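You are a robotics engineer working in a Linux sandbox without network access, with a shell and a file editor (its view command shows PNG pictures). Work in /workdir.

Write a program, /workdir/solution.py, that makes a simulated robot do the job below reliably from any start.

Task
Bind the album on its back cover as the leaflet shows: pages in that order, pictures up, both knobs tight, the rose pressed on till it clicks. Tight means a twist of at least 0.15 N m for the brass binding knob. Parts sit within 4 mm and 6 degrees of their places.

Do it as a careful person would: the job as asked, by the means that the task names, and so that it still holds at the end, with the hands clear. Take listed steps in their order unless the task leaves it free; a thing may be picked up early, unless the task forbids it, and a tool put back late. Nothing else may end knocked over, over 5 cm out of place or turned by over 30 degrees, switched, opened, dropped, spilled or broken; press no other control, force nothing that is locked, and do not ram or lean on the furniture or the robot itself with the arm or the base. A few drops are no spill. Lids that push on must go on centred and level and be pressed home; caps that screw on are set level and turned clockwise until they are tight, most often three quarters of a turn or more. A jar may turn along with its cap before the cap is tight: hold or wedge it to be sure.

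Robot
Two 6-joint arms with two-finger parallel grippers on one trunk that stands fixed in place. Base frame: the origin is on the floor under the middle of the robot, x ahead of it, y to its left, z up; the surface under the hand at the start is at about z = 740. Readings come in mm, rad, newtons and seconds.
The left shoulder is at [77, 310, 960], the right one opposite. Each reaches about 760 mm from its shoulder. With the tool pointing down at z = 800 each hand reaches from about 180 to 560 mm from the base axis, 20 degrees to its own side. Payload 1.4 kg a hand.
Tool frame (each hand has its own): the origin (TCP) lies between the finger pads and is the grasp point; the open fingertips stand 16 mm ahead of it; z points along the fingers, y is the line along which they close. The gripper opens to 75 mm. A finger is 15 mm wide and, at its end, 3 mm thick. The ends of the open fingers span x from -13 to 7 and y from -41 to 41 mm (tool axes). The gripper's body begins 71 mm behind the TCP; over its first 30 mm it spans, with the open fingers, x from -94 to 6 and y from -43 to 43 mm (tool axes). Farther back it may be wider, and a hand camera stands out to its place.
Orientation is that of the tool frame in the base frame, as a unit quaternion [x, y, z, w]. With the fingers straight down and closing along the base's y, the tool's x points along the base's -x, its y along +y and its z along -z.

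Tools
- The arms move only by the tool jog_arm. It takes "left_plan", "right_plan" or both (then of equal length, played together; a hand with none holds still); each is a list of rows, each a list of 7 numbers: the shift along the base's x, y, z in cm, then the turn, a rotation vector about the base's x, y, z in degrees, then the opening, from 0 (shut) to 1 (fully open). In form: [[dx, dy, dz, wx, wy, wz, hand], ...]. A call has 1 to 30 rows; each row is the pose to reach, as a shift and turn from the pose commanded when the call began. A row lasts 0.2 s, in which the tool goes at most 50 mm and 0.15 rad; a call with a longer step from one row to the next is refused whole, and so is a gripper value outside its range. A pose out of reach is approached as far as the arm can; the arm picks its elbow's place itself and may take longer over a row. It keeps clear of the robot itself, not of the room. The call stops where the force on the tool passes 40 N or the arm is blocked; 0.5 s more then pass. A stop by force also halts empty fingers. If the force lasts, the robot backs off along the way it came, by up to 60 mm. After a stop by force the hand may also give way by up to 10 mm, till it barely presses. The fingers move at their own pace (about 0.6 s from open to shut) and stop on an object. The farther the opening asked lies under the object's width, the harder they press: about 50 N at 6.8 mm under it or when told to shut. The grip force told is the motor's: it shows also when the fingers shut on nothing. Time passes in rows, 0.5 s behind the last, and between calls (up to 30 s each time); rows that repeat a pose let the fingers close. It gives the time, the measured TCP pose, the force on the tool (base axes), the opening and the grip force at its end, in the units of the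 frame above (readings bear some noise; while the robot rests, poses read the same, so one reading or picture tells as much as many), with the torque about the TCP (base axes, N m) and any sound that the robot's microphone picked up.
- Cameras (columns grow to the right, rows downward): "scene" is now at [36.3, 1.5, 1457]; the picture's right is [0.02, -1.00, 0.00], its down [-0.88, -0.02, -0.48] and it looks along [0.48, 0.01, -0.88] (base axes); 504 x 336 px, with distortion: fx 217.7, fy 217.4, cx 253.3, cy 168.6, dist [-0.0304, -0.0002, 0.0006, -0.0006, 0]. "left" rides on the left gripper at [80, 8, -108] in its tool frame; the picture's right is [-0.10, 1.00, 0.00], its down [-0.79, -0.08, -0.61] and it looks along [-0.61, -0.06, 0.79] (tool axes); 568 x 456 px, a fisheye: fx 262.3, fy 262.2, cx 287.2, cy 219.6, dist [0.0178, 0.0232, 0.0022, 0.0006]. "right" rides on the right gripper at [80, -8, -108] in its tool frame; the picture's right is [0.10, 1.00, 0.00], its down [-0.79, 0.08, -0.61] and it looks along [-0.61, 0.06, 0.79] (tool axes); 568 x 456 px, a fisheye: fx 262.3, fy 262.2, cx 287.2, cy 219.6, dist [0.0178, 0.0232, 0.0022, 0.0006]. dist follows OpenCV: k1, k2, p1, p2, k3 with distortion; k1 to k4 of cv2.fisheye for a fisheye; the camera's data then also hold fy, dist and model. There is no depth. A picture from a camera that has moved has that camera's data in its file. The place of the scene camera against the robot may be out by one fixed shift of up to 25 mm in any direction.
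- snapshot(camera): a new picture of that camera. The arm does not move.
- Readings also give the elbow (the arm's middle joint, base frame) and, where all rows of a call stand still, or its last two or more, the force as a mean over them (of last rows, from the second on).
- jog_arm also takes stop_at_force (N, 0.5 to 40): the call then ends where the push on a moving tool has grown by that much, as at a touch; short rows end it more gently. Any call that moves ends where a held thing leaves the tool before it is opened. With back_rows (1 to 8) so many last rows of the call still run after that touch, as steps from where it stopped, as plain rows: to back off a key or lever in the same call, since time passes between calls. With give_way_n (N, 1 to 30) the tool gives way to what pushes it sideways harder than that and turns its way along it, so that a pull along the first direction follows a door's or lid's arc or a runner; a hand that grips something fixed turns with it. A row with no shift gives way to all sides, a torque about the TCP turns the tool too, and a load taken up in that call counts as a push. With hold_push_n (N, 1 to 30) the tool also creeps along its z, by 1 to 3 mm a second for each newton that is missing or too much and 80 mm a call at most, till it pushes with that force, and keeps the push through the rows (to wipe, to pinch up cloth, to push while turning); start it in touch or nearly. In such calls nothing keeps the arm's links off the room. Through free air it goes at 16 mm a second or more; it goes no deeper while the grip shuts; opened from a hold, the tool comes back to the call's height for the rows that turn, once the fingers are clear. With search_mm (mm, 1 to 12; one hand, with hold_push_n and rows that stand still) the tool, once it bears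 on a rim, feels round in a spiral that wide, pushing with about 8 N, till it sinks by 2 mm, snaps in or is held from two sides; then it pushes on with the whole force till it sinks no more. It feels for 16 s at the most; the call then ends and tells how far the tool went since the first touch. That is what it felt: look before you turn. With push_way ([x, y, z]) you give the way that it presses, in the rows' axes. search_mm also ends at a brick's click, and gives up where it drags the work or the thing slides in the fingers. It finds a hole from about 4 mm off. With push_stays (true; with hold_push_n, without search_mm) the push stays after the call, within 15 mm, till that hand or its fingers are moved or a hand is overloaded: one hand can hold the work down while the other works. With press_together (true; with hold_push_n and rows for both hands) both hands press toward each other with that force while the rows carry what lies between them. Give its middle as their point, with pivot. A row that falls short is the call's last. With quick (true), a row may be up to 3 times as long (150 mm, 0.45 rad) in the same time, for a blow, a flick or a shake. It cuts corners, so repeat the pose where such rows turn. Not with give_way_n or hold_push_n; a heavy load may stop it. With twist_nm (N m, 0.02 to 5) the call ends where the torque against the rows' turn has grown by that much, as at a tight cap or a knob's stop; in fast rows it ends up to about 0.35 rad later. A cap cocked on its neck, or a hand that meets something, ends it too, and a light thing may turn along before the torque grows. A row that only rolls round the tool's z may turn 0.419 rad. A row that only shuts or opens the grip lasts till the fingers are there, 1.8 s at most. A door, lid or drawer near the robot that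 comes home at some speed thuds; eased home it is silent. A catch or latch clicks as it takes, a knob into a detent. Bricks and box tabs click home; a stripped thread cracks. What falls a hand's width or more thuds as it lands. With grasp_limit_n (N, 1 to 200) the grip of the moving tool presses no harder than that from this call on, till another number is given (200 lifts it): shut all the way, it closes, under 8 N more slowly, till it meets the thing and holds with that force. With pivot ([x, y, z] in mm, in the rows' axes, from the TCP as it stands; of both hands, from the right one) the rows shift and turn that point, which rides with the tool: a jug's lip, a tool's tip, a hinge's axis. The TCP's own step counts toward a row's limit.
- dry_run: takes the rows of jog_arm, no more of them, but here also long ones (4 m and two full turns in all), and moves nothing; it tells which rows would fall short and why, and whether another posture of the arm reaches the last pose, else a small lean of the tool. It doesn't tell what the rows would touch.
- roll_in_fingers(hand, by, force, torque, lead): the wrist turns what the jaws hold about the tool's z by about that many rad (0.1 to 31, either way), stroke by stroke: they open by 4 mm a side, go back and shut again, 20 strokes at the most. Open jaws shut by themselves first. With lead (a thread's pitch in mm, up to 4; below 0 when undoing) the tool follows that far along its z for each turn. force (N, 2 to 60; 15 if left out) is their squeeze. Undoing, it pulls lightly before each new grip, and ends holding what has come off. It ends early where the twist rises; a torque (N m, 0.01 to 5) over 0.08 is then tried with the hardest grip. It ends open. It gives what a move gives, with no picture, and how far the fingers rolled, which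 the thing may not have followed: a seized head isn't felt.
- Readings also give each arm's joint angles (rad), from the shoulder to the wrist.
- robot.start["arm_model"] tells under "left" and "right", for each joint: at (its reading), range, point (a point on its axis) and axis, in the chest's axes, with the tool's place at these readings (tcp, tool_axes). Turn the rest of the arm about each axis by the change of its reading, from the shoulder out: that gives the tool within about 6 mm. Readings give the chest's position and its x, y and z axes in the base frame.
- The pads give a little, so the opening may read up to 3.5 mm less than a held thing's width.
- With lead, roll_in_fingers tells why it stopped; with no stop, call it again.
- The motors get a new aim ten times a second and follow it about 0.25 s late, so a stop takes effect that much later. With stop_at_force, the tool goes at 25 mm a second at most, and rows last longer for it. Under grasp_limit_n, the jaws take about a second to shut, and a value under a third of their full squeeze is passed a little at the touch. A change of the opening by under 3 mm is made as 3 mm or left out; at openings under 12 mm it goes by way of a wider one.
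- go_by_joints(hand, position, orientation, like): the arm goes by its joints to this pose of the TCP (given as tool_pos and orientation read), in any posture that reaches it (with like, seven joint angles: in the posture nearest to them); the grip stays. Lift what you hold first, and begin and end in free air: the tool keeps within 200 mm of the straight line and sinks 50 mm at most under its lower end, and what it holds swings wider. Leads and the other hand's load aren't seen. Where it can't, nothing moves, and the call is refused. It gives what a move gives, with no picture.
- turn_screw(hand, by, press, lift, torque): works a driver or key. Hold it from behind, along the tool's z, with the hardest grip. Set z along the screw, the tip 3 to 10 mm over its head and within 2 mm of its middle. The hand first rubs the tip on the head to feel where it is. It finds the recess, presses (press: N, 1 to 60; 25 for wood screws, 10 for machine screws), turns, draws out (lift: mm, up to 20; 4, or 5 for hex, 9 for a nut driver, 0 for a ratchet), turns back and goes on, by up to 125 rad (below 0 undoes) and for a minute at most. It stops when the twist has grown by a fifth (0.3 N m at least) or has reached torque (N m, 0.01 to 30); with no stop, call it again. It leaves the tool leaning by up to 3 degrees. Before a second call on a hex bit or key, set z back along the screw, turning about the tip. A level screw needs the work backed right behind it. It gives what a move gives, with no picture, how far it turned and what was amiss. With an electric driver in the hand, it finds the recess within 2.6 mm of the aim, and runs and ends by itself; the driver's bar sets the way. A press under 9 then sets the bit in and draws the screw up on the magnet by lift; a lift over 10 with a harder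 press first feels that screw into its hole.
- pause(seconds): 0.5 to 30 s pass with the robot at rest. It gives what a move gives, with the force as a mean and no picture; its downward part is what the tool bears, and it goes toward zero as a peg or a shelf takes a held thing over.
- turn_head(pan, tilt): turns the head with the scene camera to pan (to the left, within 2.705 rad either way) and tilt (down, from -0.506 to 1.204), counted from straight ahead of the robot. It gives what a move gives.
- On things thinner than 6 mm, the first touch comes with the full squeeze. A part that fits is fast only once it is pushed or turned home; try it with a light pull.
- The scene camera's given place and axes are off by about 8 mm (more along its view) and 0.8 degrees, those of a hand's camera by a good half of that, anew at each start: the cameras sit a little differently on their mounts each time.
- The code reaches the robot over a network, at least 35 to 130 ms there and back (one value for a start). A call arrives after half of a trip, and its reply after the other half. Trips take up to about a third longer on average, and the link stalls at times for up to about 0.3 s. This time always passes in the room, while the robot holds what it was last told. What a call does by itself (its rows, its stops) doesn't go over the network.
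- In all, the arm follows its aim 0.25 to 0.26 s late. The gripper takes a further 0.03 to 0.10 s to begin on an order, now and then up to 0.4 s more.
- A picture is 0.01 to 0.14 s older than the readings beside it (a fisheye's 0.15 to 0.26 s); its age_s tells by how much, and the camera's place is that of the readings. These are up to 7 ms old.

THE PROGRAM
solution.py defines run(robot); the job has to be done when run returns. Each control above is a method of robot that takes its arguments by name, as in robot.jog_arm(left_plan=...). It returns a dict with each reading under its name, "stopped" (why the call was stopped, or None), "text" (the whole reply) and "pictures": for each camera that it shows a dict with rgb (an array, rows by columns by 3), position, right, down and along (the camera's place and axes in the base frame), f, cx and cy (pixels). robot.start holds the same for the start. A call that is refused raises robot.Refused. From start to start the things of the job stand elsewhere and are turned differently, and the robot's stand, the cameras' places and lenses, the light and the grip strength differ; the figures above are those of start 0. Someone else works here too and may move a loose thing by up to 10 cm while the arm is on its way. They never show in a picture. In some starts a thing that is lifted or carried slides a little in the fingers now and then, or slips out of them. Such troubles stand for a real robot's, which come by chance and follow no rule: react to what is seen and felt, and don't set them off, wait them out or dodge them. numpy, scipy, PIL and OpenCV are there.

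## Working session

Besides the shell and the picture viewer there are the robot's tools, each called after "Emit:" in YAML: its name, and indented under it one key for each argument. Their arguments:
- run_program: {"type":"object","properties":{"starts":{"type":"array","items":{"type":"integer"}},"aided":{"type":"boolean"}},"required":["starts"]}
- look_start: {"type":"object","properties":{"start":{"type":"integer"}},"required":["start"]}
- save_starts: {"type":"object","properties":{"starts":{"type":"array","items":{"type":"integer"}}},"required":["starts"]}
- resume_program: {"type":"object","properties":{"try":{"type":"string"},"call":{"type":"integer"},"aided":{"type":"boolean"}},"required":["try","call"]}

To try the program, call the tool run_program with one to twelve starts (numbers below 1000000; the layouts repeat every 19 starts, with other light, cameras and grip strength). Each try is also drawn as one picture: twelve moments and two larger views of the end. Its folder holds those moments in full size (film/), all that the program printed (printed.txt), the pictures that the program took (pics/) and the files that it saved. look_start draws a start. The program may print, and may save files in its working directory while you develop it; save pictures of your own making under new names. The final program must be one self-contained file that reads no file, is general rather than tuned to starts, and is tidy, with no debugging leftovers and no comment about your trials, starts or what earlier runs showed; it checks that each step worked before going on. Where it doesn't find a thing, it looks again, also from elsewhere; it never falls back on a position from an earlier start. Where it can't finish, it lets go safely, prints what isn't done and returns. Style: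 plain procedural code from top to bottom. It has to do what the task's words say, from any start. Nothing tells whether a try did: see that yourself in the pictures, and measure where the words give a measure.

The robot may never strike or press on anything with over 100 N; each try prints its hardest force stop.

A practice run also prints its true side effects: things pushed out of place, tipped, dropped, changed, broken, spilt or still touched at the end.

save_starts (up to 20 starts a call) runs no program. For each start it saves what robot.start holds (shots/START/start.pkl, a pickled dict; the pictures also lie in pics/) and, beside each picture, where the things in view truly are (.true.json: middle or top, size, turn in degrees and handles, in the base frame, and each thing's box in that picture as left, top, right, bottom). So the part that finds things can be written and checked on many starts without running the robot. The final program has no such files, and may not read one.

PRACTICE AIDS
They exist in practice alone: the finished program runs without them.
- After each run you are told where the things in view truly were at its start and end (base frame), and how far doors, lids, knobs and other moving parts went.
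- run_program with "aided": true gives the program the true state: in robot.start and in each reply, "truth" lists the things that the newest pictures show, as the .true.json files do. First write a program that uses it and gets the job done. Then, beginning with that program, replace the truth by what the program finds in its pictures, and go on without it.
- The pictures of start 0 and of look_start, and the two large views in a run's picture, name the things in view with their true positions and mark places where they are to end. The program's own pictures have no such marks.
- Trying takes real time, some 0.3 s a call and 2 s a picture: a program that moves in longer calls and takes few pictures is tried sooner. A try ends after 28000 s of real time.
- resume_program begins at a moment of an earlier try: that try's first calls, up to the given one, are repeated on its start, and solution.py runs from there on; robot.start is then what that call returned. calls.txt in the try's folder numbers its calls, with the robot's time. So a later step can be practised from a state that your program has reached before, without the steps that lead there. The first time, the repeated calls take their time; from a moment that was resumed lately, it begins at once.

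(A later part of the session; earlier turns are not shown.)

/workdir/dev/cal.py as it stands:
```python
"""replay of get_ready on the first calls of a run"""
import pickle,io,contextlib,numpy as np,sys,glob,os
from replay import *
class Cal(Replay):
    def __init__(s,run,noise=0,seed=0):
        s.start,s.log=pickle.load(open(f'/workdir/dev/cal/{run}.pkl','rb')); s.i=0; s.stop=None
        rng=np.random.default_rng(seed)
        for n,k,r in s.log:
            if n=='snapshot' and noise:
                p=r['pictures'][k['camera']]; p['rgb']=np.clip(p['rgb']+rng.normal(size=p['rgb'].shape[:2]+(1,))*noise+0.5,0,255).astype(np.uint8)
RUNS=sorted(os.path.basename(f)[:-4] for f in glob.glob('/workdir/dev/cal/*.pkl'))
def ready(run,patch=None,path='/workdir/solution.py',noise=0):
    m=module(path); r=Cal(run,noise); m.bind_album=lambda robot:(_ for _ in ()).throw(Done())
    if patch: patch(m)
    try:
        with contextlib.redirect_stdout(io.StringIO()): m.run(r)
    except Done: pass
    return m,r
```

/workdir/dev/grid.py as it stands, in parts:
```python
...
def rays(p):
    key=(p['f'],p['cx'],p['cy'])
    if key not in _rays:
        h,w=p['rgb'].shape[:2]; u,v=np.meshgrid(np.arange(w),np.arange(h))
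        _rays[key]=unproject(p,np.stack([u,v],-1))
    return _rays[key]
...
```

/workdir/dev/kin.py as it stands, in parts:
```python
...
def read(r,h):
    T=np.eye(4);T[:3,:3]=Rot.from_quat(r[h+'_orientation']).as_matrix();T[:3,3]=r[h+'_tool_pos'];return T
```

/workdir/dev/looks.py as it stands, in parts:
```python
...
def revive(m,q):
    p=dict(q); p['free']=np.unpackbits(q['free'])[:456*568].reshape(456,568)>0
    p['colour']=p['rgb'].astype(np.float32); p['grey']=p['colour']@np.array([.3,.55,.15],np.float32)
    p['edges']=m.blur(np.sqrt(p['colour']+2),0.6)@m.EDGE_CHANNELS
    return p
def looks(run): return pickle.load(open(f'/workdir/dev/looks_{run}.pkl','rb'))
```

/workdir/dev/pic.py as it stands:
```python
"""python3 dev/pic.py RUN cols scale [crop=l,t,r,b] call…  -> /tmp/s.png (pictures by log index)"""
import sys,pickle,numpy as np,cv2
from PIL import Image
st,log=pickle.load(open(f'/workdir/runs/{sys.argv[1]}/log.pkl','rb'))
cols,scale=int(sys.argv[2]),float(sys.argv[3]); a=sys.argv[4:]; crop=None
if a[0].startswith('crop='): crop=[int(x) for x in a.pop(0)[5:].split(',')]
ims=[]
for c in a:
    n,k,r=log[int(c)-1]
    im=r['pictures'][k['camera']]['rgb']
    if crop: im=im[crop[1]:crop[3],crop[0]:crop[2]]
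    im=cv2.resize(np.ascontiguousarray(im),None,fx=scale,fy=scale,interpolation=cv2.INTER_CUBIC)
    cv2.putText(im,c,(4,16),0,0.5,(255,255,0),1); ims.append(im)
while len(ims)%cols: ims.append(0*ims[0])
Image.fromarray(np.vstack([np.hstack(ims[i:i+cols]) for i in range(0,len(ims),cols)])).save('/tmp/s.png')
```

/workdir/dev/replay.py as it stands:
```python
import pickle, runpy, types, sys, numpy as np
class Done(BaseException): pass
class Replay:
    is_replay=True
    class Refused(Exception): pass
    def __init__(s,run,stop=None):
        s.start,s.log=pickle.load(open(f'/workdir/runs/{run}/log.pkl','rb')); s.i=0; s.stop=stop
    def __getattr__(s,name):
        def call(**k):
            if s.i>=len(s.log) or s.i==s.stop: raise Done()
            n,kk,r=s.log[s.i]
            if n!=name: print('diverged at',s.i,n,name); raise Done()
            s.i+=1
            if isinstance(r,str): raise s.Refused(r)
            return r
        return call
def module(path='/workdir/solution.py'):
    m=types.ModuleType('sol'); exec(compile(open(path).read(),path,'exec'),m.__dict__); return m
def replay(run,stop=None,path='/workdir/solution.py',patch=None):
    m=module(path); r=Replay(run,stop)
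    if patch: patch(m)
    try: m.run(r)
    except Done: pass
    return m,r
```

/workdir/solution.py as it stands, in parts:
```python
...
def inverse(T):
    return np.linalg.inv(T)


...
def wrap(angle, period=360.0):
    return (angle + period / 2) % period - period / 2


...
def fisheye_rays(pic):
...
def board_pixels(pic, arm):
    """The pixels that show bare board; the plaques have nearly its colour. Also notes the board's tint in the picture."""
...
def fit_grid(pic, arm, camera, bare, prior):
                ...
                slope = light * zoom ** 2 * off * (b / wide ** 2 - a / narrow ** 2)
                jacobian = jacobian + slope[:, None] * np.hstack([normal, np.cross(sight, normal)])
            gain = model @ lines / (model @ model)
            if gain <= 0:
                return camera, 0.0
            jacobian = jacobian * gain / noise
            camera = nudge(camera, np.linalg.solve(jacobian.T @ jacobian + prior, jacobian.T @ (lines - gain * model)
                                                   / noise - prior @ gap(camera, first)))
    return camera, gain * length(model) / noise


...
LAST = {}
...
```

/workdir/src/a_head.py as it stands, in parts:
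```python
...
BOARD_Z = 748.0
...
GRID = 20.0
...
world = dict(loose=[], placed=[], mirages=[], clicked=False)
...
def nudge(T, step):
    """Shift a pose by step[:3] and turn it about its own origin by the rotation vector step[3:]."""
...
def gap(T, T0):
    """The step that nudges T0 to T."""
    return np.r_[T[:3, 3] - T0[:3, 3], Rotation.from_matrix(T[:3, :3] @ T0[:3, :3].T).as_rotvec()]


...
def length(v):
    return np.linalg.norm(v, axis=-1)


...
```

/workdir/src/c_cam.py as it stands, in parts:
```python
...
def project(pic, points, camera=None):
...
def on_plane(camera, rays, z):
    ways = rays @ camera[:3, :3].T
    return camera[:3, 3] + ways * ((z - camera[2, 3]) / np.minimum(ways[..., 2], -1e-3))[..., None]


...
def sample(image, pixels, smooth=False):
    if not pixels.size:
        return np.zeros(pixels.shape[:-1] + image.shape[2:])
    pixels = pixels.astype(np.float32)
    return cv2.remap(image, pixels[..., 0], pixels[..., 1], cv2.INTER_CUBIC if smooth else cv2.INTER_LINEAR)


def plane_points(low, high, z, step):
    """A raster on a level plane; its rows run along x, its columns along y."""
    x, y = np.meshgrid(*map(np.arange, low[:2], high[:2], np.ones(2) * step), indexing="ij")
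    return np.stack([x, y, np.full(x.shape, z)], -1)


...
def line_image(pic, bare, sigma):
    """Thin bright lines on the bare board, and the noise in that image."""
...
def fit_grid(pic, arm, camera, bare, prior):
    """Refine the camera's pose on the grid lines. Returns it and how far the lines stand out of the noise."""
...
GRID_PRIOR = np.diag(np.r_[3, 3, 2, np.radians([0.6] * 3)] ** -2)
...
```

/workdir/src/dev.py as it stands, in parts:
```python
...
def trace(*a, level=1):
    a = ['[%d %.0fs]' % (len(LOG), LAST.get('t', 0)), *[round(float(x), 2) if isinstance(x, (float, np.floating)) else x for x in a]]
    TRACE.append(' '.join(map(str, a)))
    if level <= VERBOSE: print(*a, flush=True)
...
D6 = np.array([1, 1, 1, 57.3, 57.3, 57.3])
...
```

View /tmp/s.png

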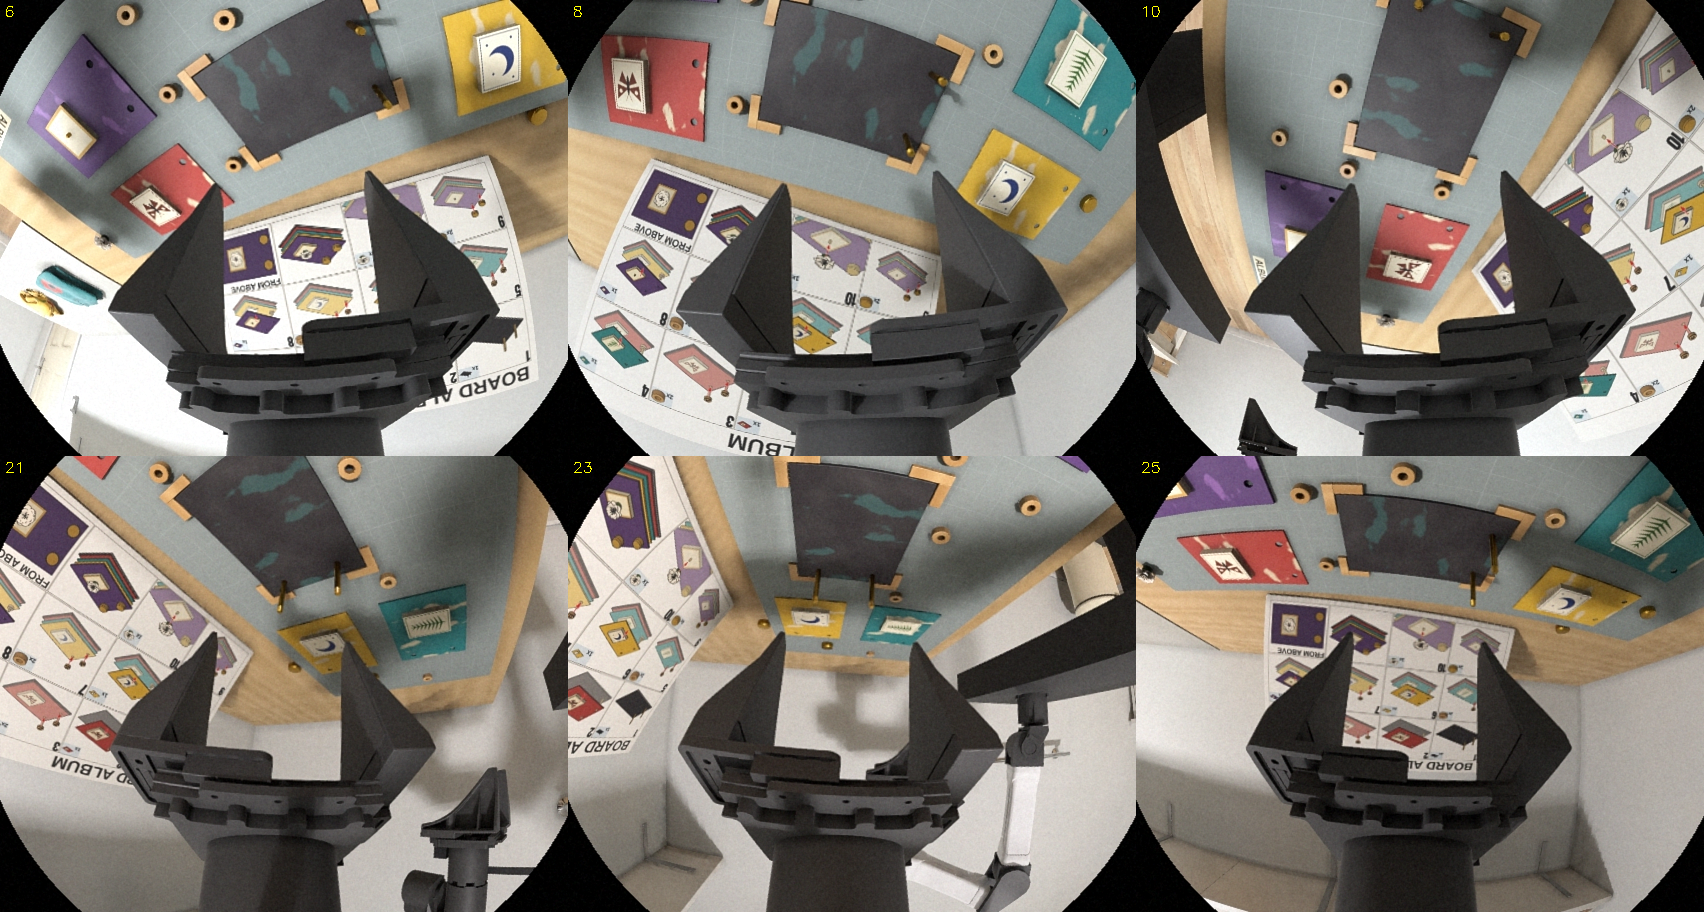

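```bash
cd /workdir/dev; cat looks.py collect.py t52.py; ls -la looks_*; cat ed.py; cat t58.py 2>/dev/null
```

```text
from data import *
def revive(m,q):
    p=dict(q); p['free']=np.unpackbits(q['free'])[:456*568].reshape(456,568)>0
    p['colour']=p['rgb'].astype(np.float32); p['grey']=p['colour']@np.array([.3,.55,.15],np.float32)
    p['edges']=m.blur(np.sqrt(p['colour']+2),0.6)@m.EDGE_CHANNELS
    return p
def looks(run): return pickle.load(open(f'/workdir/dev/looks_{run}.pkl','rb'))
"""python3 collect.py RUN -> looks_RUN.pkl: all looks of a run (light), with truth in the program's frame. ~1GB RAM, one run per process"""
import sys,pickle,numpy as np,json,io,contextlib
from replay import *
run=sys.argv[1]; out=[]
def patch(m):
    f=m.look
    def look(robot,arm):
        p=f(robot,arm)
        q={k:p[k] for k in p if k not in('colour','grey','edges','free')}
        q.update(free=np.packbits(p['free']),call=len(m.LOG),width=arm['width'],truth=m.LAST.get('truth',[]),
                 load={k:v for k,v in arm['load'].items() if k!='plan'} if arm['load'] else None,
                 album=m.world.get('album'),placed=[dict(kind=t['kind'],pose=t['pose']) for t in m.world['placed']],loose=[dict(kind=t['kind'],pose=t['pose']) for t in m.world['loose']])
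        out.append(q); return p
    m.look=look
with contextlib.redirect_stdout(io.StringIO()):
    try: m,r=replay(run,None,f'/workdir/runs/{run}/solution.py',lambda mm:(patch(mm),globals().update(m=mm)))
    except Exception as e: print(e,file=sys.stderr)
s=int(run.split('start')[1])%19
th=json.load(open(f'/workdir/shots/{s}/pics/000_scene.true.json'))['things']
mat=[t for t in th if 'board' in t['name']][0]
off=np.r_[m.world['board']-mat['centre'][:2],0]
for q in out: q['truth']=[dict(t,centre=np.array(t['centre'])+off) for t in q['truth']]
pickle.dump(({k:m.world[k] for k in ('jig','board','album')},out),open(f'looks_{run}.pkl','wb')); print(run,len(out),len(m.LOG),off,flush=True)
import sys,cv2
from looks import *
from replay import module
ms=[module('/tmp/old_sol.py'),module()]
rng=np.random.default_rng(0)
for run in sys.argv[1:]:
    w,L=looks(run); R=[]
    for m in ms: m.world.update(w)
    rays={}
    for i,q in enumerate(L):
        if i%5 and q['located']: continue
        if not q['located'] and i%2: continue
        p=revive(ms[0],q); row=[q['call']]
        rays.setdefault(q['camera'],ms[0].fisheye_rays(p))
        tint=np.median([x['tint'] for x in L if x['camera']==q['camera']],0)
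        start=ms[0].nudge(q['pose'],rng.normal(size=6)*[1.5,1.5,1.5,.004,.004,.004])
        for m in ms:
            arm=dict(rays=rays[q['camera']],tint=tint)
            if m is ms[1]:
                m.world.update(placed=q['placed'],loose=q['loose']); arm.update(load=q['load'],mount=m.inverse(q['tool'])@q['pose']); bare=m.board_pixels(dict(p,pose=start),arm)
            else: bare=m.board_pixels(p,arm,start)
            cam,score=m.fit_grid(p,arm,start,bare,m.GRID_PRIOR) if bare.sum()>2500 else (start,0)
            row+=[bare.sum(),score,np.linalg.norm((cam-q['pose'])[:3,3])*q['located']]
        R.append(row)
    R=np.array(R)
    print(run,len(R),'fail old/new',(R[:,2]<10).sum(),(R[:,5]<10).sum(),'weak',(R[:,2]<20).sum(),(R[:,5]<20).sum(),'median score',np.median(R[:,[2,5]],0).round(),'px ratio min',(R[:,4]/np.maximum(R[:,1],1)).min().round(2),'moved p50/max',np.median(R[:,6]).round(2),R[:,6].max().round(2),R[R[:,5]<20][:,[0,4,5]].round().tolist(),flush=True)
-rw-r--r-- 1 agent agent 280724020 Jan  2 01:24 looks_027_start19.pkl
-rw-r--r-- 1 agent agent 170079575 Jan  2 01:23 looks_027_start24.pkl
-rw-r--r-- 1 agent agent 201822552 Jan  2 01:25 looks_027_start30.pkl
-rw-r--r-- 1 agent agent 207526861 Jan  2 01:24 looks_027_start34.pkl
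-rw-r--r-- 1 agent agent 157865124 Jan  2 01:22 looks_030_start19.pkl
-rw-r--r-- 1 agent agent 197756943 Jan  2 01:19 looks_030_start24.pkl
-rw-r--r-- 1 agent agent 163584190 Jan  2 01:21 looks_030_start26.pkl
-rw-r--r-- 1 agent agent 188813412 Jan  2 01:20 looks_030_start30.pkl
-rw-r--r-- 1 agent agent 154627848 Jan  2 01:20 looks_030_start31.pkl
-rw-r--r-- 1 agent agent 196949990 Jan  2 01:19 looks_030_start37.pkl
-rw-r--r-- 1 agent agent 181481547 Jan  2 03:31 looks_031_start39.pkl
-rw-r--r-- 1 agent agent 200067040 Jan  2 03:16 looks_031_start40.pkl
-rw-r--r-- 1 agent agent 182296925 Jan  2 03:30 looks_031_start41.pkl
-rw-r--r-- 1 agent agent 187180994 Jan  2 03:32 looks_031_start42.pkl
-rw-r--r-- 1 agent agent 218086958 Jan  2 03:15 looks_031_start43.pkl
-rw-r--r-- 1 agent agent 150561515 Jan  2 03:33 looks_031_start45.pkl
-rw-r--r-- 1 agent agent 171699944 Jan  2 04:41 looks_032_start48.pkl
A,B,C,D,E,F,G,Z=['/workdir/src/%s.py'%n for n in 'a_head b_arm c_cam d_setup e_parts f_plan g_act z_main'.split()]
def sub(path, old, new):
    s=open(path).read(); assert s.count(old)==1,(path,old[:70],s.count(old)); open(path,'w').write(s.replace(old,new))
def between(path, first, last, new):
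    s=open(path).read(); a=s.index(first); b=s.index(last,a) if last else len(s); open(path,'w').write(s[:a]+new+s[b:])
# references: right poses of the early pictures, relative to the jig
from cal import *
out={}
for run in RUNS[int(sys.argv[1])::2]:
    pics=[]
    def patch(m):
        f=m.keep_sample
        def k(arm,pic): pics.append((len(m.LOG),m.nudge(pic['pose'],-np.r_[m.world['jig'],0]))); f(arm,pic)
        m.keep_sample=k
    m,r=ready(run,patch,f'/workdir/runs/{run}/solution.py'); out[run]=dict(pics)
pickle.dump(out,open(f'calref{sys.argv[1]}.pkl','wb'))
```

```bash
cd /workdir/dev; cat > t60.py <<'EOF'
# multi-start fits on the calibration pictures: scores and gains
from cal import *
import time
for run in sys.argv[1:]:
    got=[]
    def patch(m):
        f=m.search_grid_attitude
        def s(pic,arm,camera,bare,span):
            got.append((len(m.LOG),dict(pic),dict(arm),camera,bare,span,dict(m.world))); return f(pic,arm,camera,bare,span)
        m.search_grid_attitude=s
    m,r=ready(run,patch); globals().update({k:v for k,v in m.__dict__.items() if k[0]!='_' and k not in('run','sys','time')})
    for c,pic,arm,camera,bare,span,w in got:
        m.world.update(w)
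        lines, noise = line_image(pic, bare, 1.0)
        spots = on_plane(camera, arm["rays"][bare], BOARD_Z)
        middle = np.average(spots, 0, length(spots - camera[:3, 3]) ** -4)
        raster = plane_points(middle - 128, middle + 127.5, BOARD_Z, 1.0)
        window = np.exp(-0.5 * (length(raster - middle) / 75) ** 2).astype(np.float32)
        turns, scales = np.meshgrid(np.radians(np.arange(-span, span + 0.1, 0.4)), np.arange(0.87, 1.15, 0.007))
        def squareness(tilt_x, tilt_y):
            tilted = nudge(camera, np.radians([0, 0, 0, tilt_x, tilt_y, 0]))
            image = cv2.copyMakeBorder(sample(lines, project(pic, raster, tilted)) * window, 0, 256, 0, 256, 0)
            spectrum = np.fft.fftshift(length(cv2.dft(image, flags=cv2.DFT_COMPLEX_OUTPUT)))
            score = sum(sample(spectrum, 256 + (512 * order / GRID / scales)[..., None] * np.dstack([np.sin(a), np.cos(a)])) for order in (2, 3, 4) for a in (turns, turns + np.pi / 2))
            best = np.unravel_index(score.argmax(), score.shape)
            return score[best], tilt_x, tilt_y, turns[best], scales[best]
        tilts=np.arange(-span,span+.1,2)
        C=sorted([squareness(a,b) for a in tilts for b in tilts],reverse=True)[:8]
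        out=[]; t=time.time()
        for _,a,b,turn,scale in C:
            cam=nudge(camera,np.radians([0,0,0,a,b,0])); cam=nudge(cam,np.array([0,0,(cam[2,3]-BOARD_Z)*(1/scale-1),0,0,-turn]))
            cam,score=fit_grid(pic,arm,cam,bare,GRID_PRIOR/10); out.append((score,gap(cam,camera)*D6))
        print(run,c,span,bare.sum(),'noise %.2f'%noise,[round(float(s)) for s,_ in out],max(out,key=lambda o:o[0])[1].round(1),'%.1fs'%(time.time()-t))
EOF
python3 t60.py 032_start48 032_start51; cd ..; for r in runs/03[012]_*; do echo -n "$r "; grep calibrate $r/trace.txt | awk '{printf "%d ", $NF}'; echo; done
```

```text
032_start48 6 8 27072 noise 1.07 [13, 21, 21, 21, 21, 12, 13, 21] [-0.8  3.6 -7.6 -2.  -1.   4.7] 0.6s
032_start48 8 4 30469 noise 0.97 [23, 23, 23, 23, 23, 23, 23, 23] [-2.6 -6.3 -6.9 -2.8 -1.6  0.8] 0.7s
032_start48 10 4 32678 noise 1.02 [26, 26, 26, 26, 26, 26, 26, 26] [ 11.1 -11.3  -7.1  -3.2  -0.    0.8] 0.7s
032_start48 21 8 28110 noise 1.08 [20, 20, 20, 20, 20, 20, 9, 8] [ 5.  -9.7  7.2 -3.2 -1.5  4.2] 0.7s
032_start48 23 4 22209 noise 1.11 [13, 13, 16, 0, 13, 13, 10, 13] [17.8  5.3 -0.5  0.3 -0.1 -0.1] 0.5s
032_start48 25 4 19309 noise 1.06 [18, 18, 18, 18, 18, 18, 18, 11] [ -1.8 -16.4  -1.9  -0.5   0.3  -0.3] 0.5s
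032_start51 6 8 36920 noise 0.84 [29, 29, 20, 29, 29, 29, 18, 29] [ 7.5  3.   5.5  1.2  2.7 -0.5] 0.8s
032_start51 8 4 42284 noise 0.79 [31, 31, 31, 31, 31, 31, 31, 31] [-1.4 -0.9 -0.8  0.1 -0.5 -0.1] 0.9s
032_start51 10 4 40983 noise 0.83 [30, 30, 30, 30, 30, 30, 30, 14] [-0.8  1.2 -1.1 -0.1 -0.   0.3] 0.8s
032_start51 21 8 33526 noise 0.58 [45, 45, 45, 45, 45, 45, 45, 45] [-2.1 10.1 -2.4 -2.2  1.7 -1. ] 0.7s
032_start51 23 4 27510 noise 0.67 [35, 35, 35, 35, 35, 35, 35, 35] [-0.   2.4  0.7 -0.1 -0.   0.1] 0.6s
032_start51 25 4 34048 noise 0.60 [43, 43, 43, 43, 2, 0, 43, 43] [ 0.4 -0.7 -1.1  0.1  0.1 -0. ] 0.7s
runs/030_start19 30 30 29 25 24 24 
runs/030_start24 29 38 32 27 19 25 
runs/030_start26 21 28 25 39 29 40 
runs/030_start30 18 21 21 25 25 23 
runs/030_start31 43 48 37 32 28 33 
runs/030_start37 36 36 33 43 36 38 
runs/031_start39 26 25 23 40 33 38 
runs/031_start40 40 40 36 48 47 48 
runs/031_start41 32 38 31 23 20 23 
runs/031_start42 22 26 25 34 35 33 
runs/031_start43 31 37 31 38 29 39 
runs/031_start45 33 36 33 30 26 35 
runs/032_start46 40 45 42 26 22 25 
runs/032_start47 30 30 32 28 23 33 
runs/032_start48 12 23 25 19 12 17 
runs/032_start50 25 26 24 33 29 32 
runs/032_start51 28 30 30 46 35 43 
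runs/032_start52 33 35 37 38 33 38 
runs/032_start54 28 33 27 41 29 43 
runs/032_start55 26 28 26 33 28 37 
runs/032_start56 34 38 38 41 35 41 
runs/032_start59 24 22 23 39 35 37 
runs/032_start61 23 34 36 26 24 24 
runs/032_start62 27 34 29 34 26 35 
```

```bash
cd /workdir/dev; cat > t61.py <<'EOF'
import sys,cv2
from looks import *
from replay import module
src=open('/workdir/solution.py').read().replace("return camera, gain * length(model) / noise","LAST['gain']=gain*noise**0; return camera, gain * length(model) / noise")
open('/tmp/sol_gain.py','w').write(src)
m=module('/tmp/sol_gain.py')
rng=np.random.default_rng(0)
for run in sys.argv[1:]:
    w,L=looks(run); R=[]; W=[]; C=[]
    m.world.update(w); rays={}
    for i,q in enumerate(L):
        if i%6 or not q['located']: continue
        p=revive(m,q); rays.setdefault(q['camera'],m.fisheye_rays(p))
        tint=np.median([x['tint'] for x in L if x['camera']==q['camera']],0)
        arm=dict(rays=rays[q['camera']],tint=tint,load=q['load'],mount=m.inverse(q['tool'])@q['pose']); m.world.update(placed=q['placed'],loose=q['loose'])
        bare=m.board_pixels(p,arm)
        if bare.sum()<2500: continue
        cam,score=m.fit_grid(p,arm,q['pose'],bare,m.GRID_PRIOR); R.append([q['camera']=='left',cam[2,3]-748,score,m.LAST['gain']])
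        C.append([m.fit_grid(dict(p,grey=p['colour']@np.array(wt,np.float32)),arm,q['pose'],bare,m.GRID_PRIOR)[1]/score for wt in ([.33,.33,.33],[.45,.35,.2],[0,1,0])])
        for _ in range(2):
            c2,s2=m.fit_grid(p,arm,m.nudge(cam,rng.normal(size=6)*[3,3,3,.02,.02,.02]),bare,m.GRID_PRIOR)
            d=m.gap(c2,cam); d[:2]=m.wrap(d[:2],20)
            if m.length(d[:3])>2 and s2>10: W.append([s2,s2/score,m.length(d[:3])])
    R=np.array(R); W=np.array(W).reshape(-1,3)
    for h in (0,1):
        r=R[R[:,0]==h]
        if len(r): print(run,h,len(r),'gain pct',np.percentile(r[:,3],[0,10,50,90,100]).round(4),'high',np.median(r[r[:,1]>190,3]).round(4),'low',np.median(r[r[:,1]<190,3]).round(4),'score',np.percentile(r[:,2],[0,10,50]).round())
    print('  wrong',len(W),'of',2*len(R),np.sort(W[:,1]).round(2)[-8:],'channels',np.mean(C,0).round(2),flush=True)
EOF
python3 t61.py 032_start48 030_start30 031_start41 031_start40 2>&1 | grep -v Warn
```

```text
032_start48 0 6 gain pct [0.02 0.02 0.02 0.02 0.02] high 0.0202 low 0.0196 score [19. 21. 26.]
032_start48 1 29 gain pct [0.01 0.02 0.02 0.02 0.02] high 0.0188 low 0.0182 score [17. 30. 35.]
  wrong 6 of 70 [0.41 0.52 0.78 0.79 1.04 1.89] channels [1.01 1.01 0.95]
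030_start30 0 5 gain pct [0.02 0.02 0.02 0.02 0.02] high 0.0199 low 0.0186 score [31. 33. 37.]
030_start30 1 34 gain pct [0.02 0.02 0.02 0.02 0.02] high 0.0218 low 0.0203 score [18. 23. 29.]
  wrong 5 of 78 [0.52 0.6  0.73 0.73 0.81] channels [1.01 1.01 0.95]
031_start41 0 12 gain pct [0.02 0.02 0.02 0.02 0.02] high 0.0196 low 0.0203 score [20. 28. 32.]
031_start41 1 22 gain pct [0.01 0.01 0.02 0.02 0.02] high 0.0156 low 0.0152 score [40. 41. 54.]
  wrong 9 of 68 [0.34 0.41 0.48 0.48 0.51 0.53 0.56 0.59] channels [1.   1.01 0.96]
031_start40 0 10 gain pct [0.01 0.02 0.02 0.02 0.02] high 0.02 low 0.0195 score [43. 48. 64.]
031_start40 1 22 gain pct [0.02 0.02 0.02 0.02 0.02] high 0.0192 low 0.0186 score [38. 45. 55.]
  wrong 9 of 64 [0.39 0.41 0.42 0.46 0.57 0.69 0.73 0.8 ] channels [1.   1.01 0.97]
```

```bash
cd /workdir; cat > dev/t62.py <<'EOF'
import glob,re,numpy as np
num=lambda s:[float(x) for x in re.findall(r'-?\d+\.?\d*(?:e-?\d+)?',s)]
for f in sorted(glob.glob('/workdir/runs/032*/trace.txt')):
    L=open(f).read().split('\n'); n=0; out=[]
    for i,l in enumerate(L):
        if '] look ' in l:
            v=num(l.split('] look ')[1]); n+=1; s,ch,d=v[0],np.array(v[1:7]),np.array(v[7:13])
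            cell=num(L[i-1].split('] cell ')[1]) if '] cell ' in L[i-1] else None
            lim=np.r_[7,7,7,[1.43]*3]+4*d*[1,1,1,.5,.5,.5]
            if s<=10 or (ch>lim).any() or ch[:2].max()>7 or cell and any(cell[3:]): out.append((l.split()[0][1:],round(s),ch.round().astype(int).tolist(),d[:2].round().astype(int).tolist(),'REJ' if s<=10 or (ch>lim).any() else '',[round(c) for c in cell[:2]+cell[3:5]] if cell else None))
    print(f.split('/')[3],n,len(out))
    for o in out[:7]: print('   ',*o)
EOF
python3 dev/t62.py
```

```text
032_start46 215 2
    619 0 [1, 0, 1, 1, 0, 0] [1, 1] REJ None
    619 11 [1, 3, 12, 1, 0, 0] [1, 1] REJ [2, 11, 0, 0]
032_start47 282 53
    35 21 [0, 7, 3, 3, 1, 1] [3, 3] REJ [7, 17, 0, 0]
    37 29 [7, 5, 1, 1, 5, 0] [1, 1] REJ [9, 21, 0, 0]
    63 23 [3, 4, 2, 0, 3, 0] [1, 1] REJ [19, 25, 0, 0]
    213 18 [20, 2, 2, 0, 0, 0] [1, 1] REJ [58, 62, -20, 0]
    213 32 [3, 2, 9, 0, 2, 0] [1, 1] REJ [37, 45, 0, 0]
    215 18 [19, 2, 2, 0, 0, 0] [1, 1] REJ [64, 67, -20, 0]
    215 33 [4, 2, 9, 0, 3, 0] [1, 1] REJ [39, 47, 0, 0]
032_start48 220 36
    12 14 [3, 4, 2, 2, 1, 0] [6, 6]  [86, 115, 0, 20]
    14 27 [4, 24, 8, 1, 1, 0] [4, 4]  [57, 72, 0, 20]
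    16 17 [1, 11, 2, 2, 1, 0] [2, 2]  [26, 37, 0, -20]
    51 15 [12, 12, 4, 0, 2, 1] [3, 3] REJ [56, 66, 0, 20]
    51 32 [5, 10, 11, 0, 0, 0] [3, 3]  [43, 45, 0, 0]
    54 34 [3, 11, 3, 0, 1, 0] [2, 2]  [27, 30, 0, 0]
    138 43 [0, 23, 2, 0, 0, 0] [1, 1] REJ [29, 29, 0, 20]
032_start50 236 3
    12 31 [10, 3, 3, 0, 0, 0] [6, 6]  [58, 86, -20, 0]
    14 27 [13, 5, 1, 1, 0, 0] [5, 5]  [59, 81, 20, 0]
    16 23 [11, 4, 1, 0, 0, 0] [3, 3]  [30, 49, -20, 0]
032_start51 253 4
    86 0 [1, 2, 3, 0, 1, 1] [1, 1] REJ None
    513 3 [3, 4, 2, 0, 2, 0] [1, 1] REJ None
    641 40 [3, 0, 0, 0, 0, 2] [1, 1] REJ [19, 28, 0, 0]
    641 40 [3, 0, 0, 0, 0, 2] [1, 1] REJ [19, 28, 0, 0]
032_start52 199 2
    234 36 [1, 22, 0, 0, 0, 0] [1, 1] REJ [38, 39, 0, -20]
    234 36 [1, 22, 0, 0, 0, 0] [1, 1] REJ [39, 39, 0, -20]
032_start54 221 0
032_start55 206 0
032_start56 223 3
    368 0 [7, 1, 2, 1, 0, 3] [1, 1] REJ None
    401 0 [2, 1, 6, 2, 1, 0] [1, 1] REJ None
    425 0 [2, 3, 3, 0, 0, 1] [1, 1] REJ None
032_start59 212 0
032_start61 232 3
    14 47 [6, 6, 2, 0, 1, 0] [6, 6]  [57, 81, 20, 0]
    87 0 [1, 2, 0, 1, 2, 0] [2, 2] REJ None
    89 32 [2, 3, 0, 0, 2, 0] [1, 1] REJ [12, 21, 0, 0]
032_start62 371 47
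    343 18 [20, 2, 2, 0, 0, 0] [1, 1] REJ [32, 33, -20, 0]
    343 23 [0, 1, 12, 1, 2, 0] [1, 1] REJ [11, 21, 0, 0]
    357 19 [19, 0, 4, 0, 0, 0] [1, 1] REJ [36, 40, -20, 0]
    357 34 [2, 4, 11, 0, 3, 1] [1, 1] REJ [13, 20, 0, 0]
    359 20 [21, 0, 3, 0, 1, 0] [1, 1] REJ [33, 39, -20, 0]
    359 33 [2, 3, 11, 0, 2, 0] [1, 1] REJ [12, 20, 0, 0]
    371 19 [19, 2, 3, 0, 0, 0] [1, 1] REJ [33, 39, -20, 0]
```

```bash
cd /workdir; grep -E "\] (look|calibrate|STEP|SETBACK)" runs/032_start47/trace.txt | sed -n 1,50p | cut -c1-150; echo; grep -E "\] (look|STEP|SETBACK)" runs/032_start47/trace.txt | awk -F'[][ ]' '$2>195 && $2<235' | cut -c1-150
```

```text
[6 12s] calibrate left 0 0.72 30.8
[8 17s] calibrate left 45 0.9 30.91
[10 22s] calibrate left -45 0.68 32.87
[12 27s] look 37.47 [0.13 2.87 0.14 0.22 0.36 0.16] [8.25 7.99 7.63 0.3  0.28 0.23]
[14 30s] look 34.28 [2.38 3.98 0.14 0.45 0.31 0.03] [6.69 6.81 6.4  0.25 0.24 0.22]
[16 32s] look 25.42 [1.63 2.66 0.34 0.45 0.05 0.21] [2.86 2.9  2.69 0.27 0.24 0.22]
[18 36s] look 26.43 [0.51 0.31 0.19 0.   0.04 0.1 ] [1.49 1.46 1.42 0.24 0.23 0.22]
[21 44s] calibrate right 0 0.83 28.26
[23 49s] calibrate right 45 0.86 23.2
[25 54s] calibrate right -45 0.86 33.6
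[27 59s] look 38.33 [0.05 4.05 1.67 0.4  0.34 0.09] [8.11 7.85 7.49 0.36 0.29 0.24]
[29 62s] look 24.53 [0.04 1.63 0.2  0.66 0.45 0.15] [5.6  5.78 5.11 0.26 0.27 0.23]
[31 64s] look 31.72 [0.28 1.6  0.84 0.64 0.13 0.23] [2.07 2.08 1.95 0.23 0.23 0.22]
[33 68s] look 38.65 [0.88 0.47 1.04 0.04 0.01 0.07] [1.12 1.14 1.1  0.22 0.22 0.22]
[33 68s] STEP red page right [20.  0.] 4.79 False [ 573.5 -262.   748. ]
[35 75s] look 20.97 [0.48 7.24 3.09 2.69 1.36 0.78] [2.97 2.72 2.75 0.22 0.22 0.21]
[35 75s] look 40.45 [1.01 1.46 7.17 0.46 0.74 0.02] [2.97 2.72 2.75 0.22 0.22 0.21]
[37 77s] look 29.0 [6.75 4.53 1.31 1.41 5.34 0.32] [1.39 1.36 1.36 0.21 0.22 0.21]
[37 77s] look 56.73 [0.91 0.46 8.9  0.17 0.41 0.12] [1.39 1.36 1.36 0.21 0.22 0.21]
[40 80s] look 58.01 [0.04 0.23 0.37 0.   0.08 0.01] [1.03 1.03 1.03 0.21 0.22 0.21]
[42 81s] look 54.41 [0.35 0.03 1.54 0.03 0.04 0.  ] [0.94 0.94 0.94 0.21 0.21 0.21]
[44 85s] look 43.09 [0.08 0.62 0.14 0.58 0.14 0.11] [1.14 1.21 1.1  0.23 0.23 0.21]
[46 88s] look 44.99 [1.16 1.16 1.08 0.04 0.02 0.19] [1.09 1.13 1.06 0.23 0.23 0.21]
[48 90s] look 45.44 [0.09 0.25 0.03 0.   0.05 0.  ] [0.97 0.99 0.96 0.22 0.22 0.21]
[50 92s] look 44.5 [0.08 0.34 0.61 0.06 0.   0.09] [0.91 0.92 0.91 0.22 0.22 0.21]
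[52 93s] look 47.05 [0.71 0.4  0.45 0.06 0.01 0.1 ] [0.91 0.91 0.9  0.21 0.21 0.21]
[54 94s] look 48.97 [0.37 0.2  0.69 0.   0.04 0.06] [0.9  0.9  0.9  0.21 0.21 0.21]
[58 98s] look 49.04 [0.34 0.46 2.63 0.07 0.19 0.04] [0.86 0.87 0.86 0.21 0.21 0.21]
[58 98s] STEP ring left [5. 0.] 0.52 False [311.6   11.95 748.  ]
[61 108s] look 41.13 [2.64 1.1  2.83 0.41 0.11 0.12] [3.37 3.41 3.04 0.25 0.25 0.21]
[63 111s] look 23.35 [2.81 4.09 2.36 0.03 2.75 0.25] [1.39 1.39 1.39 0.24 0.24 0.21]
[63 111s] look 43.15 [0.65 0.46 5.27 0.06 0.05 0.21] [1.39 1.39 1.39 0.24 0.24 0.21]
[66 114s] look 43.67 [0.29 0.44 0.12 0.01 0.04 0.03] [1.04 1.04 1.04 0.23 0.23 0.21]
[68 115s] look 48.13 [0.8  0.45 1.95 0.1  0.06 0.04] [0.92 0.92 0.92 0.22 0.22 0.21]
[70 120s] look 36.28 [2.83 3.1  1.05 0.21 0.35 0.04] [1.42 1.48 1.33 0.26 0.26 0.21]
[72 123s] look 36.7 [0.02 0.37 0.61 0.02 0.04 0.03] [1.08 1.08 1.06 0.24 0.24 0.21]
[74 125s] look 38.78 [0.5  0.34 0.09 0.05 0.03 0.07] [0.97 0.97 0.97 0.23 0.23 0.21]
[76 126s] look 38.84 [0.38 0.16 0.51 0.05 0.04 0.12] [0.92 0.92 0.92 0.22 0.22 0.21]
[78 128s] look 39.04 [0.42 0.07 0.14 0.03 0.01 0.1 ] [0.89 0.89 0.89 0.22 0.22 0.21]
[80 129s] look 38.05 [0.08 0.36 0.12 0.03 0.05 0.04] [0.88 0.88 0.88 0.22 0.22 0.21]
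[82 131s] look 36.91 [0.1  0.12 0.22 0.03 0.04 0.  ] [0.86 0.86 0.86 0.21 0.21 0.21]
[84 132s] look 36.81 [0.1  0.33 0.01 0.04 0.03 0.08] [0.86 0.86 0.85 0.21 0.21 0.21]
[86 134s] look 40.06 [0.16 0.59 0.08 0.08 0.   0.09] [0.85 0.85 0.85 0.21 0.21 0.21]
[88 136s] look 37.82 [0.48 1.02 0.02 0.03 0.01 0.08] [0.84 0.84 0.84 0.21 0.21 0.2 ]
[90 137s] look 39.05 [0.34 0.4  0.2  0.01 0.08 0.03] [0.84 0.84 0.84 0.21 0.21 0.2 ]
[92 139s] look 38.81 [0.32 0.71 0.21 0.05 0.14 0.06] [0.84 0.84 0.84 0.21 0.21 0.2 ]
[96 142s] look 38.97 [0.3  0.22 2.48 0.05 0.01 0.06] [0.83 0.83 0.83 0.21 0.21 0.2 ]
[96 142s] STEP ring left [5. 0.] 0.52 False [344.64 -51.93 748.  ]
[98 148s] look 50.16 [2.21 0.08 3.64 0.11 0.07 0.15] [0.99 1.02 0.98 0.22 0.22 0.2 ]
[100 151s] look 61.15 [2.18 0.29 3.67 0.22 0.03 0.23] [0.95 0.98 0.94 0.21 0.22 0.2 ]

[196 254s] look 34.87 [1.08 1.38 3.68 0.23 0.09 0.21] [0.98 0.98 0.91 0.2  0.21 0.2 ]
[198 256s] look 48.21 [1.53 1.68 1.15 0.63 0.2  0.1 ] [0.95 0.95 0.91 0.2  0.21 0.2 ]
[201 259s] look 53.04 [0.08 1.04 1.05 0.03 0.04 0.11] [0.91 0.91 0.89 0.2  0.21 0.2 ]
[203 260s] look 47.44 [0.93 0.11 2.01 0.03 0.18 0.02] [0.88 0.88 0.87 0.2  0.21 0.2 ]
[205 266s] look 20.48 [1.04 0.35 2.12 0.56 0.27 0.22] [0.87 0.9  0.86 0.2  0.2  0.2 ]
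[207 268s] look 23.95 [0.11 0.92 3.5  0.08 0.42 0.14] [0.87 0.88 0.85 0.2  0.2  0.2 ]
[209 271s] look 24.1 [4.63 0.56 2.23 0.3  1.49 0.1 ] [0.86 0.87 0.85 0.2  0.2  0.2 ]
[211 272s] look 19.1 [0.38 1.18 2.51 0.22 0.54 0.04] [0.85 0.86 0.84 0.2  0.2  0.2 ]
[213 273s] look 17.61 [20.46  1.9   2.02  0.36  0.49  0.32] [0.85 0.85 0.84 0.2  0.2  0.2 ]
[213 273s] look 32.03 [3.45 2.23 9.35 0.19 2.48 0.25] [0.85 0.85 0.84 0.2  0.2  0.2 ]
[215 275s] look 18.5 [19.46  1.9   2.24  0.31  0.24  0.24] [0.85 0.85 0.84 0.2  0.2  0.2 ]
[215 275s] look 33.09 [3.81 2.18 9.44 0.19 2.62 0.31] [0.85 0.85 0.84 0.2  0.2  0.2 ]
[217 277s] look 15.67 [19.08  0.74  1.02  0.18  0.29  0.11] [0.85 0.85 0.84 0.2  0.2  0.2 ]
[217 277s] look 31.48 [3.83 1.67 9.23 0.2  2.43 0.2 ] [0.85 0.85 0.84 0.2  0.2  0.2 ]
[219 279s] look 17.74 [19.29  1.26  2.02  0.36  0.33  0.23] [0.85 0.85 0.84 0.2  0.2  0.2 ]
[219 279s] look 31.58 [3.7  2.1  9.16 0.23 2.38 0.2 ] [0.85 0.85 0.84 0.2  0.2  0.2 ]
[221 281s] look 19.79 [1.21 0.25 1.49 0.32 0.34 0.14] [0.85 0.85 0.84 0.2  0.2  0.2 ]
[223 282s] look 19.11 [20.32  0.16  2.85  0.05  0.59  0.05] [0.84 0.85 0.84 0.2  0.2  0.2 ]
[223 282s] look 34.15 [ 3.49  0.09 11.16  0.17  2.82  0.16] [0.84 0.85 0.84 0.2  0.2  0.2 ]
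[225 284s] look 19.45 [20.46  0.46  2.93  0.16  0.64  0.19] [0.84 0.84 0.83 0.2  0.2  0.2 ]
[225 284s] look 35.03 [ 3.57  0.17 10.85  0.16  2.8   0.17] [0.84 0.84 0.83 0.2  0.2  0.2 ]
[227 286s] look 19.08 [19.43  0.07  2.9   0.13  0.36  0.06] [0.84 0.84 0.83 0.2  0.2  0.2 ]
[227 286s] look 35.19 [ 3.7   0.48 10.8   0.1   2.84  0.12] [0.84 0.84 0.83 0.2  0.2  0.2 ]
[229 288s] look 17.92 [19.81  0.61  2.25  0.11  0.46  0.1 ] [0.84 0.84 0.83 0.2  0.2  0.2 ]
[229 288s] look 34.74 [ 3.74  0.31 10.82  0.1   2.82  0.1 ] [0.84 0.84 0.83 0.2  0.2  0.2 ]
[231 290s] look 18.42 [19.91  0.21  3.42  0.28  0.5   0.13] [0.84 0.84 0.83 0.2  0.2  0.2 ]
[231 290s] look 33.89 [ 3.66  0.1  10.64  0.08  2.86  0.11] [0.84 0.84 0.83 0.2  0.2  0.2 ]
[233 292s] look 19.35 [0.49 2.42 1.78 0.27 0.34 0.43] [0.84 0.84 0.83 0.2  0.2  0.2 ]
```

```bash
cd /workdir; grep -E "\] (look|STEP|SETBACK)" runs/032_start62/trace.txt | awk -F'[][ ]' '$2>325 && $2<365' | cut -c1-150; cat dev/calls.py
```

```text
[327 457s] look 31.0 [3.88 0.65 3.82 0.78 0.01 0.09] [0.83 0.84 0.83 0.2  0.2  0.2 ]
[329 459s] look 32.1 [0.04 0.12 0.29 0.   0.12 0.01] [0.83 0.83 0.83 0.2  0.2  0.2 ]
[331 461s] look 24.5 [2.13 0.09 3.11 0.53 0.23 0.14] [0.83 0.83 0.83 0.2  0.2  0.2 ]
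[333 462s] look 20.66 [3.16 1.37 2.52 0.55 1.08 0.06] [0.83 0.83 0.82 0.2  0.2  0.2 ]
[335 464s] look 22.84 [0.29 1.03 1.93 0.17 0.62 0.12] [0.83 0.83 0.82 0.2  0.2  0.2 ]
[337 465s] look 22.91 [0.75 0.07 3.6  0.11 0.86 0.02] [0.82 0.82 0.82 0.2  0.2  0.2 ]
[339 466s] look 21.06 [0.63 0.08 2.56 0.08 0.58 0.  ] [0.82 0.82 0.82 0.2  0.2  0.2 ]
[341 468s] look 21.76 [0.14 0.24 2.46 0.23 0.52 0.01] [0.82 0.82 0.82 0.2  0.2  0.2 ]
[343 469s] look 18.5 [20.38  2.02  2.03  0.49  0.49  0.17] [0.82 0.82 0.82 0.2  0.2  0.2 ]
[343 469s] look 23.49 [ 0.46  0.52 12.23  0.91  2.32  0.2 ] [0.82 0.82 0.82 0.2  0.2  0.2 ]
[345 471s] look 19.07 [0.03 1.5  2.03 0.38 0.43 0.11] [0.82 0.82 0.82 0.2  0.2  0.2 ]
[347 472s] look 20.4 [0.31 0.33 3.7  0.   0.8  0.03] [0.82 0.82 0.82 0.2  0.2  0.2 ]
[349 473s] look 21.13 [0.5  0.84 2.09 0.11 0.57 0.16] [0.82 0.82 0.82 0.2  0.2  0.2 ]
[351 475s] look 19.45 [0.67 1.33 2.25 0.27 0.26 0.08] [0.82 0.82 0.82 0.2  0.2  0.2 ]
[353 477s] look 18.17 [1.4  1.32 2.96 0.11 0.43 0.2 ] [0.82 0.82 0.82 0.2  0.2  0.2 ]
[355 478s] look 18.88 [0.29 0.34 2.1  0.03 0.4  0.08] [0.82 0.82 0.81 0.2  0.2  0.2 ]
[357 480s] look 18.96 [19.18  0.37  3.58  0.13  0.32  0.03] [0.81 0.81 0.81 0.2  0.2  0.2 ]
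[357 480s] look 34.09 [ 2.37  3.69 10.91  0.34  2.54  0.54] [0.81 0.81 0.81 0.2  0.2  0.2 ]
[359 481s] look 19.6 [20.8   0.24  3.2   0.06  0.68  0.01] [0.81 0.81 0.81 0.2  0.2  0.2 ]
[359 481s] look 33.15 [ 2.26  3.17 10.94  0.26  2.5   0.47] [0.81 0.81 0.81 0.2  0.2  0.2 ]
[361 483s] look 20.67 [1.41 1.26 3.47 0.01 0.4  0.25] [0.81 0.81 0.81 0.2  0.2  0.2 ]
[363 484s] look 20.74 [0.5  0.67 2.09 0.11 0.33 0.11] [0.81 0.81 0.81 0.2  0.2  0.2 ]
"""python3 dev/calls.py RUN a b [names…]: readings and truth per call"""
import sys,pickle,numpy as np
np.set_printoptions(precision=1,suppress=True,linewidth=220)
st,log=pickle.load(open(f'/workdir/runs/{sys.argv[1]}/log.pkl','rb'))
names=sys.argv[4:]
for i in range(int(sys.argv[2])-1,min(int(sys.argv[3]),len(log))):
    n,k,r=log[i]
    if isinstance(r,str): print(i+1,r[:100]); continue
    if n=='jog_arm':
        h='left' if 'left_plan' in k else 'right'; rows=k[h+'_plan']
        print(i+1,h[0],len(rows),'rows to',np.array(rows[-1][:6])*[10,10,10,1,1,1],'op %.0f'%(rows[-1][6]*75),'| at',np.array(r[h+'_tool_pos']),'w',r[h+'_gripper_width'],r[h+'_gripper_force'],'F',np.array(r[h+'_force']),'Mz',r[h+'_moment'][2],(r['stopped'] or '')[:60],r.get('heard',''),'OOR'*('out of reach' in r['text']))
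    elif names:
        print(i+1,'  ',[(t['name'].split()[0],[round(x) for x in t['centre']],round(t['yaw']),t['tilt']) for t in r.get('truth',[]) if any(w in t['name'] for w in names)])
```

```bash
cd /workdir/dev; rm -f looks_027_start24.pkl looks_027_start30.pkl looks_030_start19.pkl looks_030_start31.pkl looks_031_start45.pkl; df -h /workdir | tail -1; (python3 collect.py 032_start47 &  python3 collect.py 032_start62; wait) 2>&1 | tail -3; python3 pic.py 032_start47 3 1 203 205 207 209 213 221
```

```text
/dev/vda        252G   14G   69G  17% /
032_start47 252 793 [4.5 8.  0. ]
032_start62 348 1057 [-9.   0.5  0. ]
```

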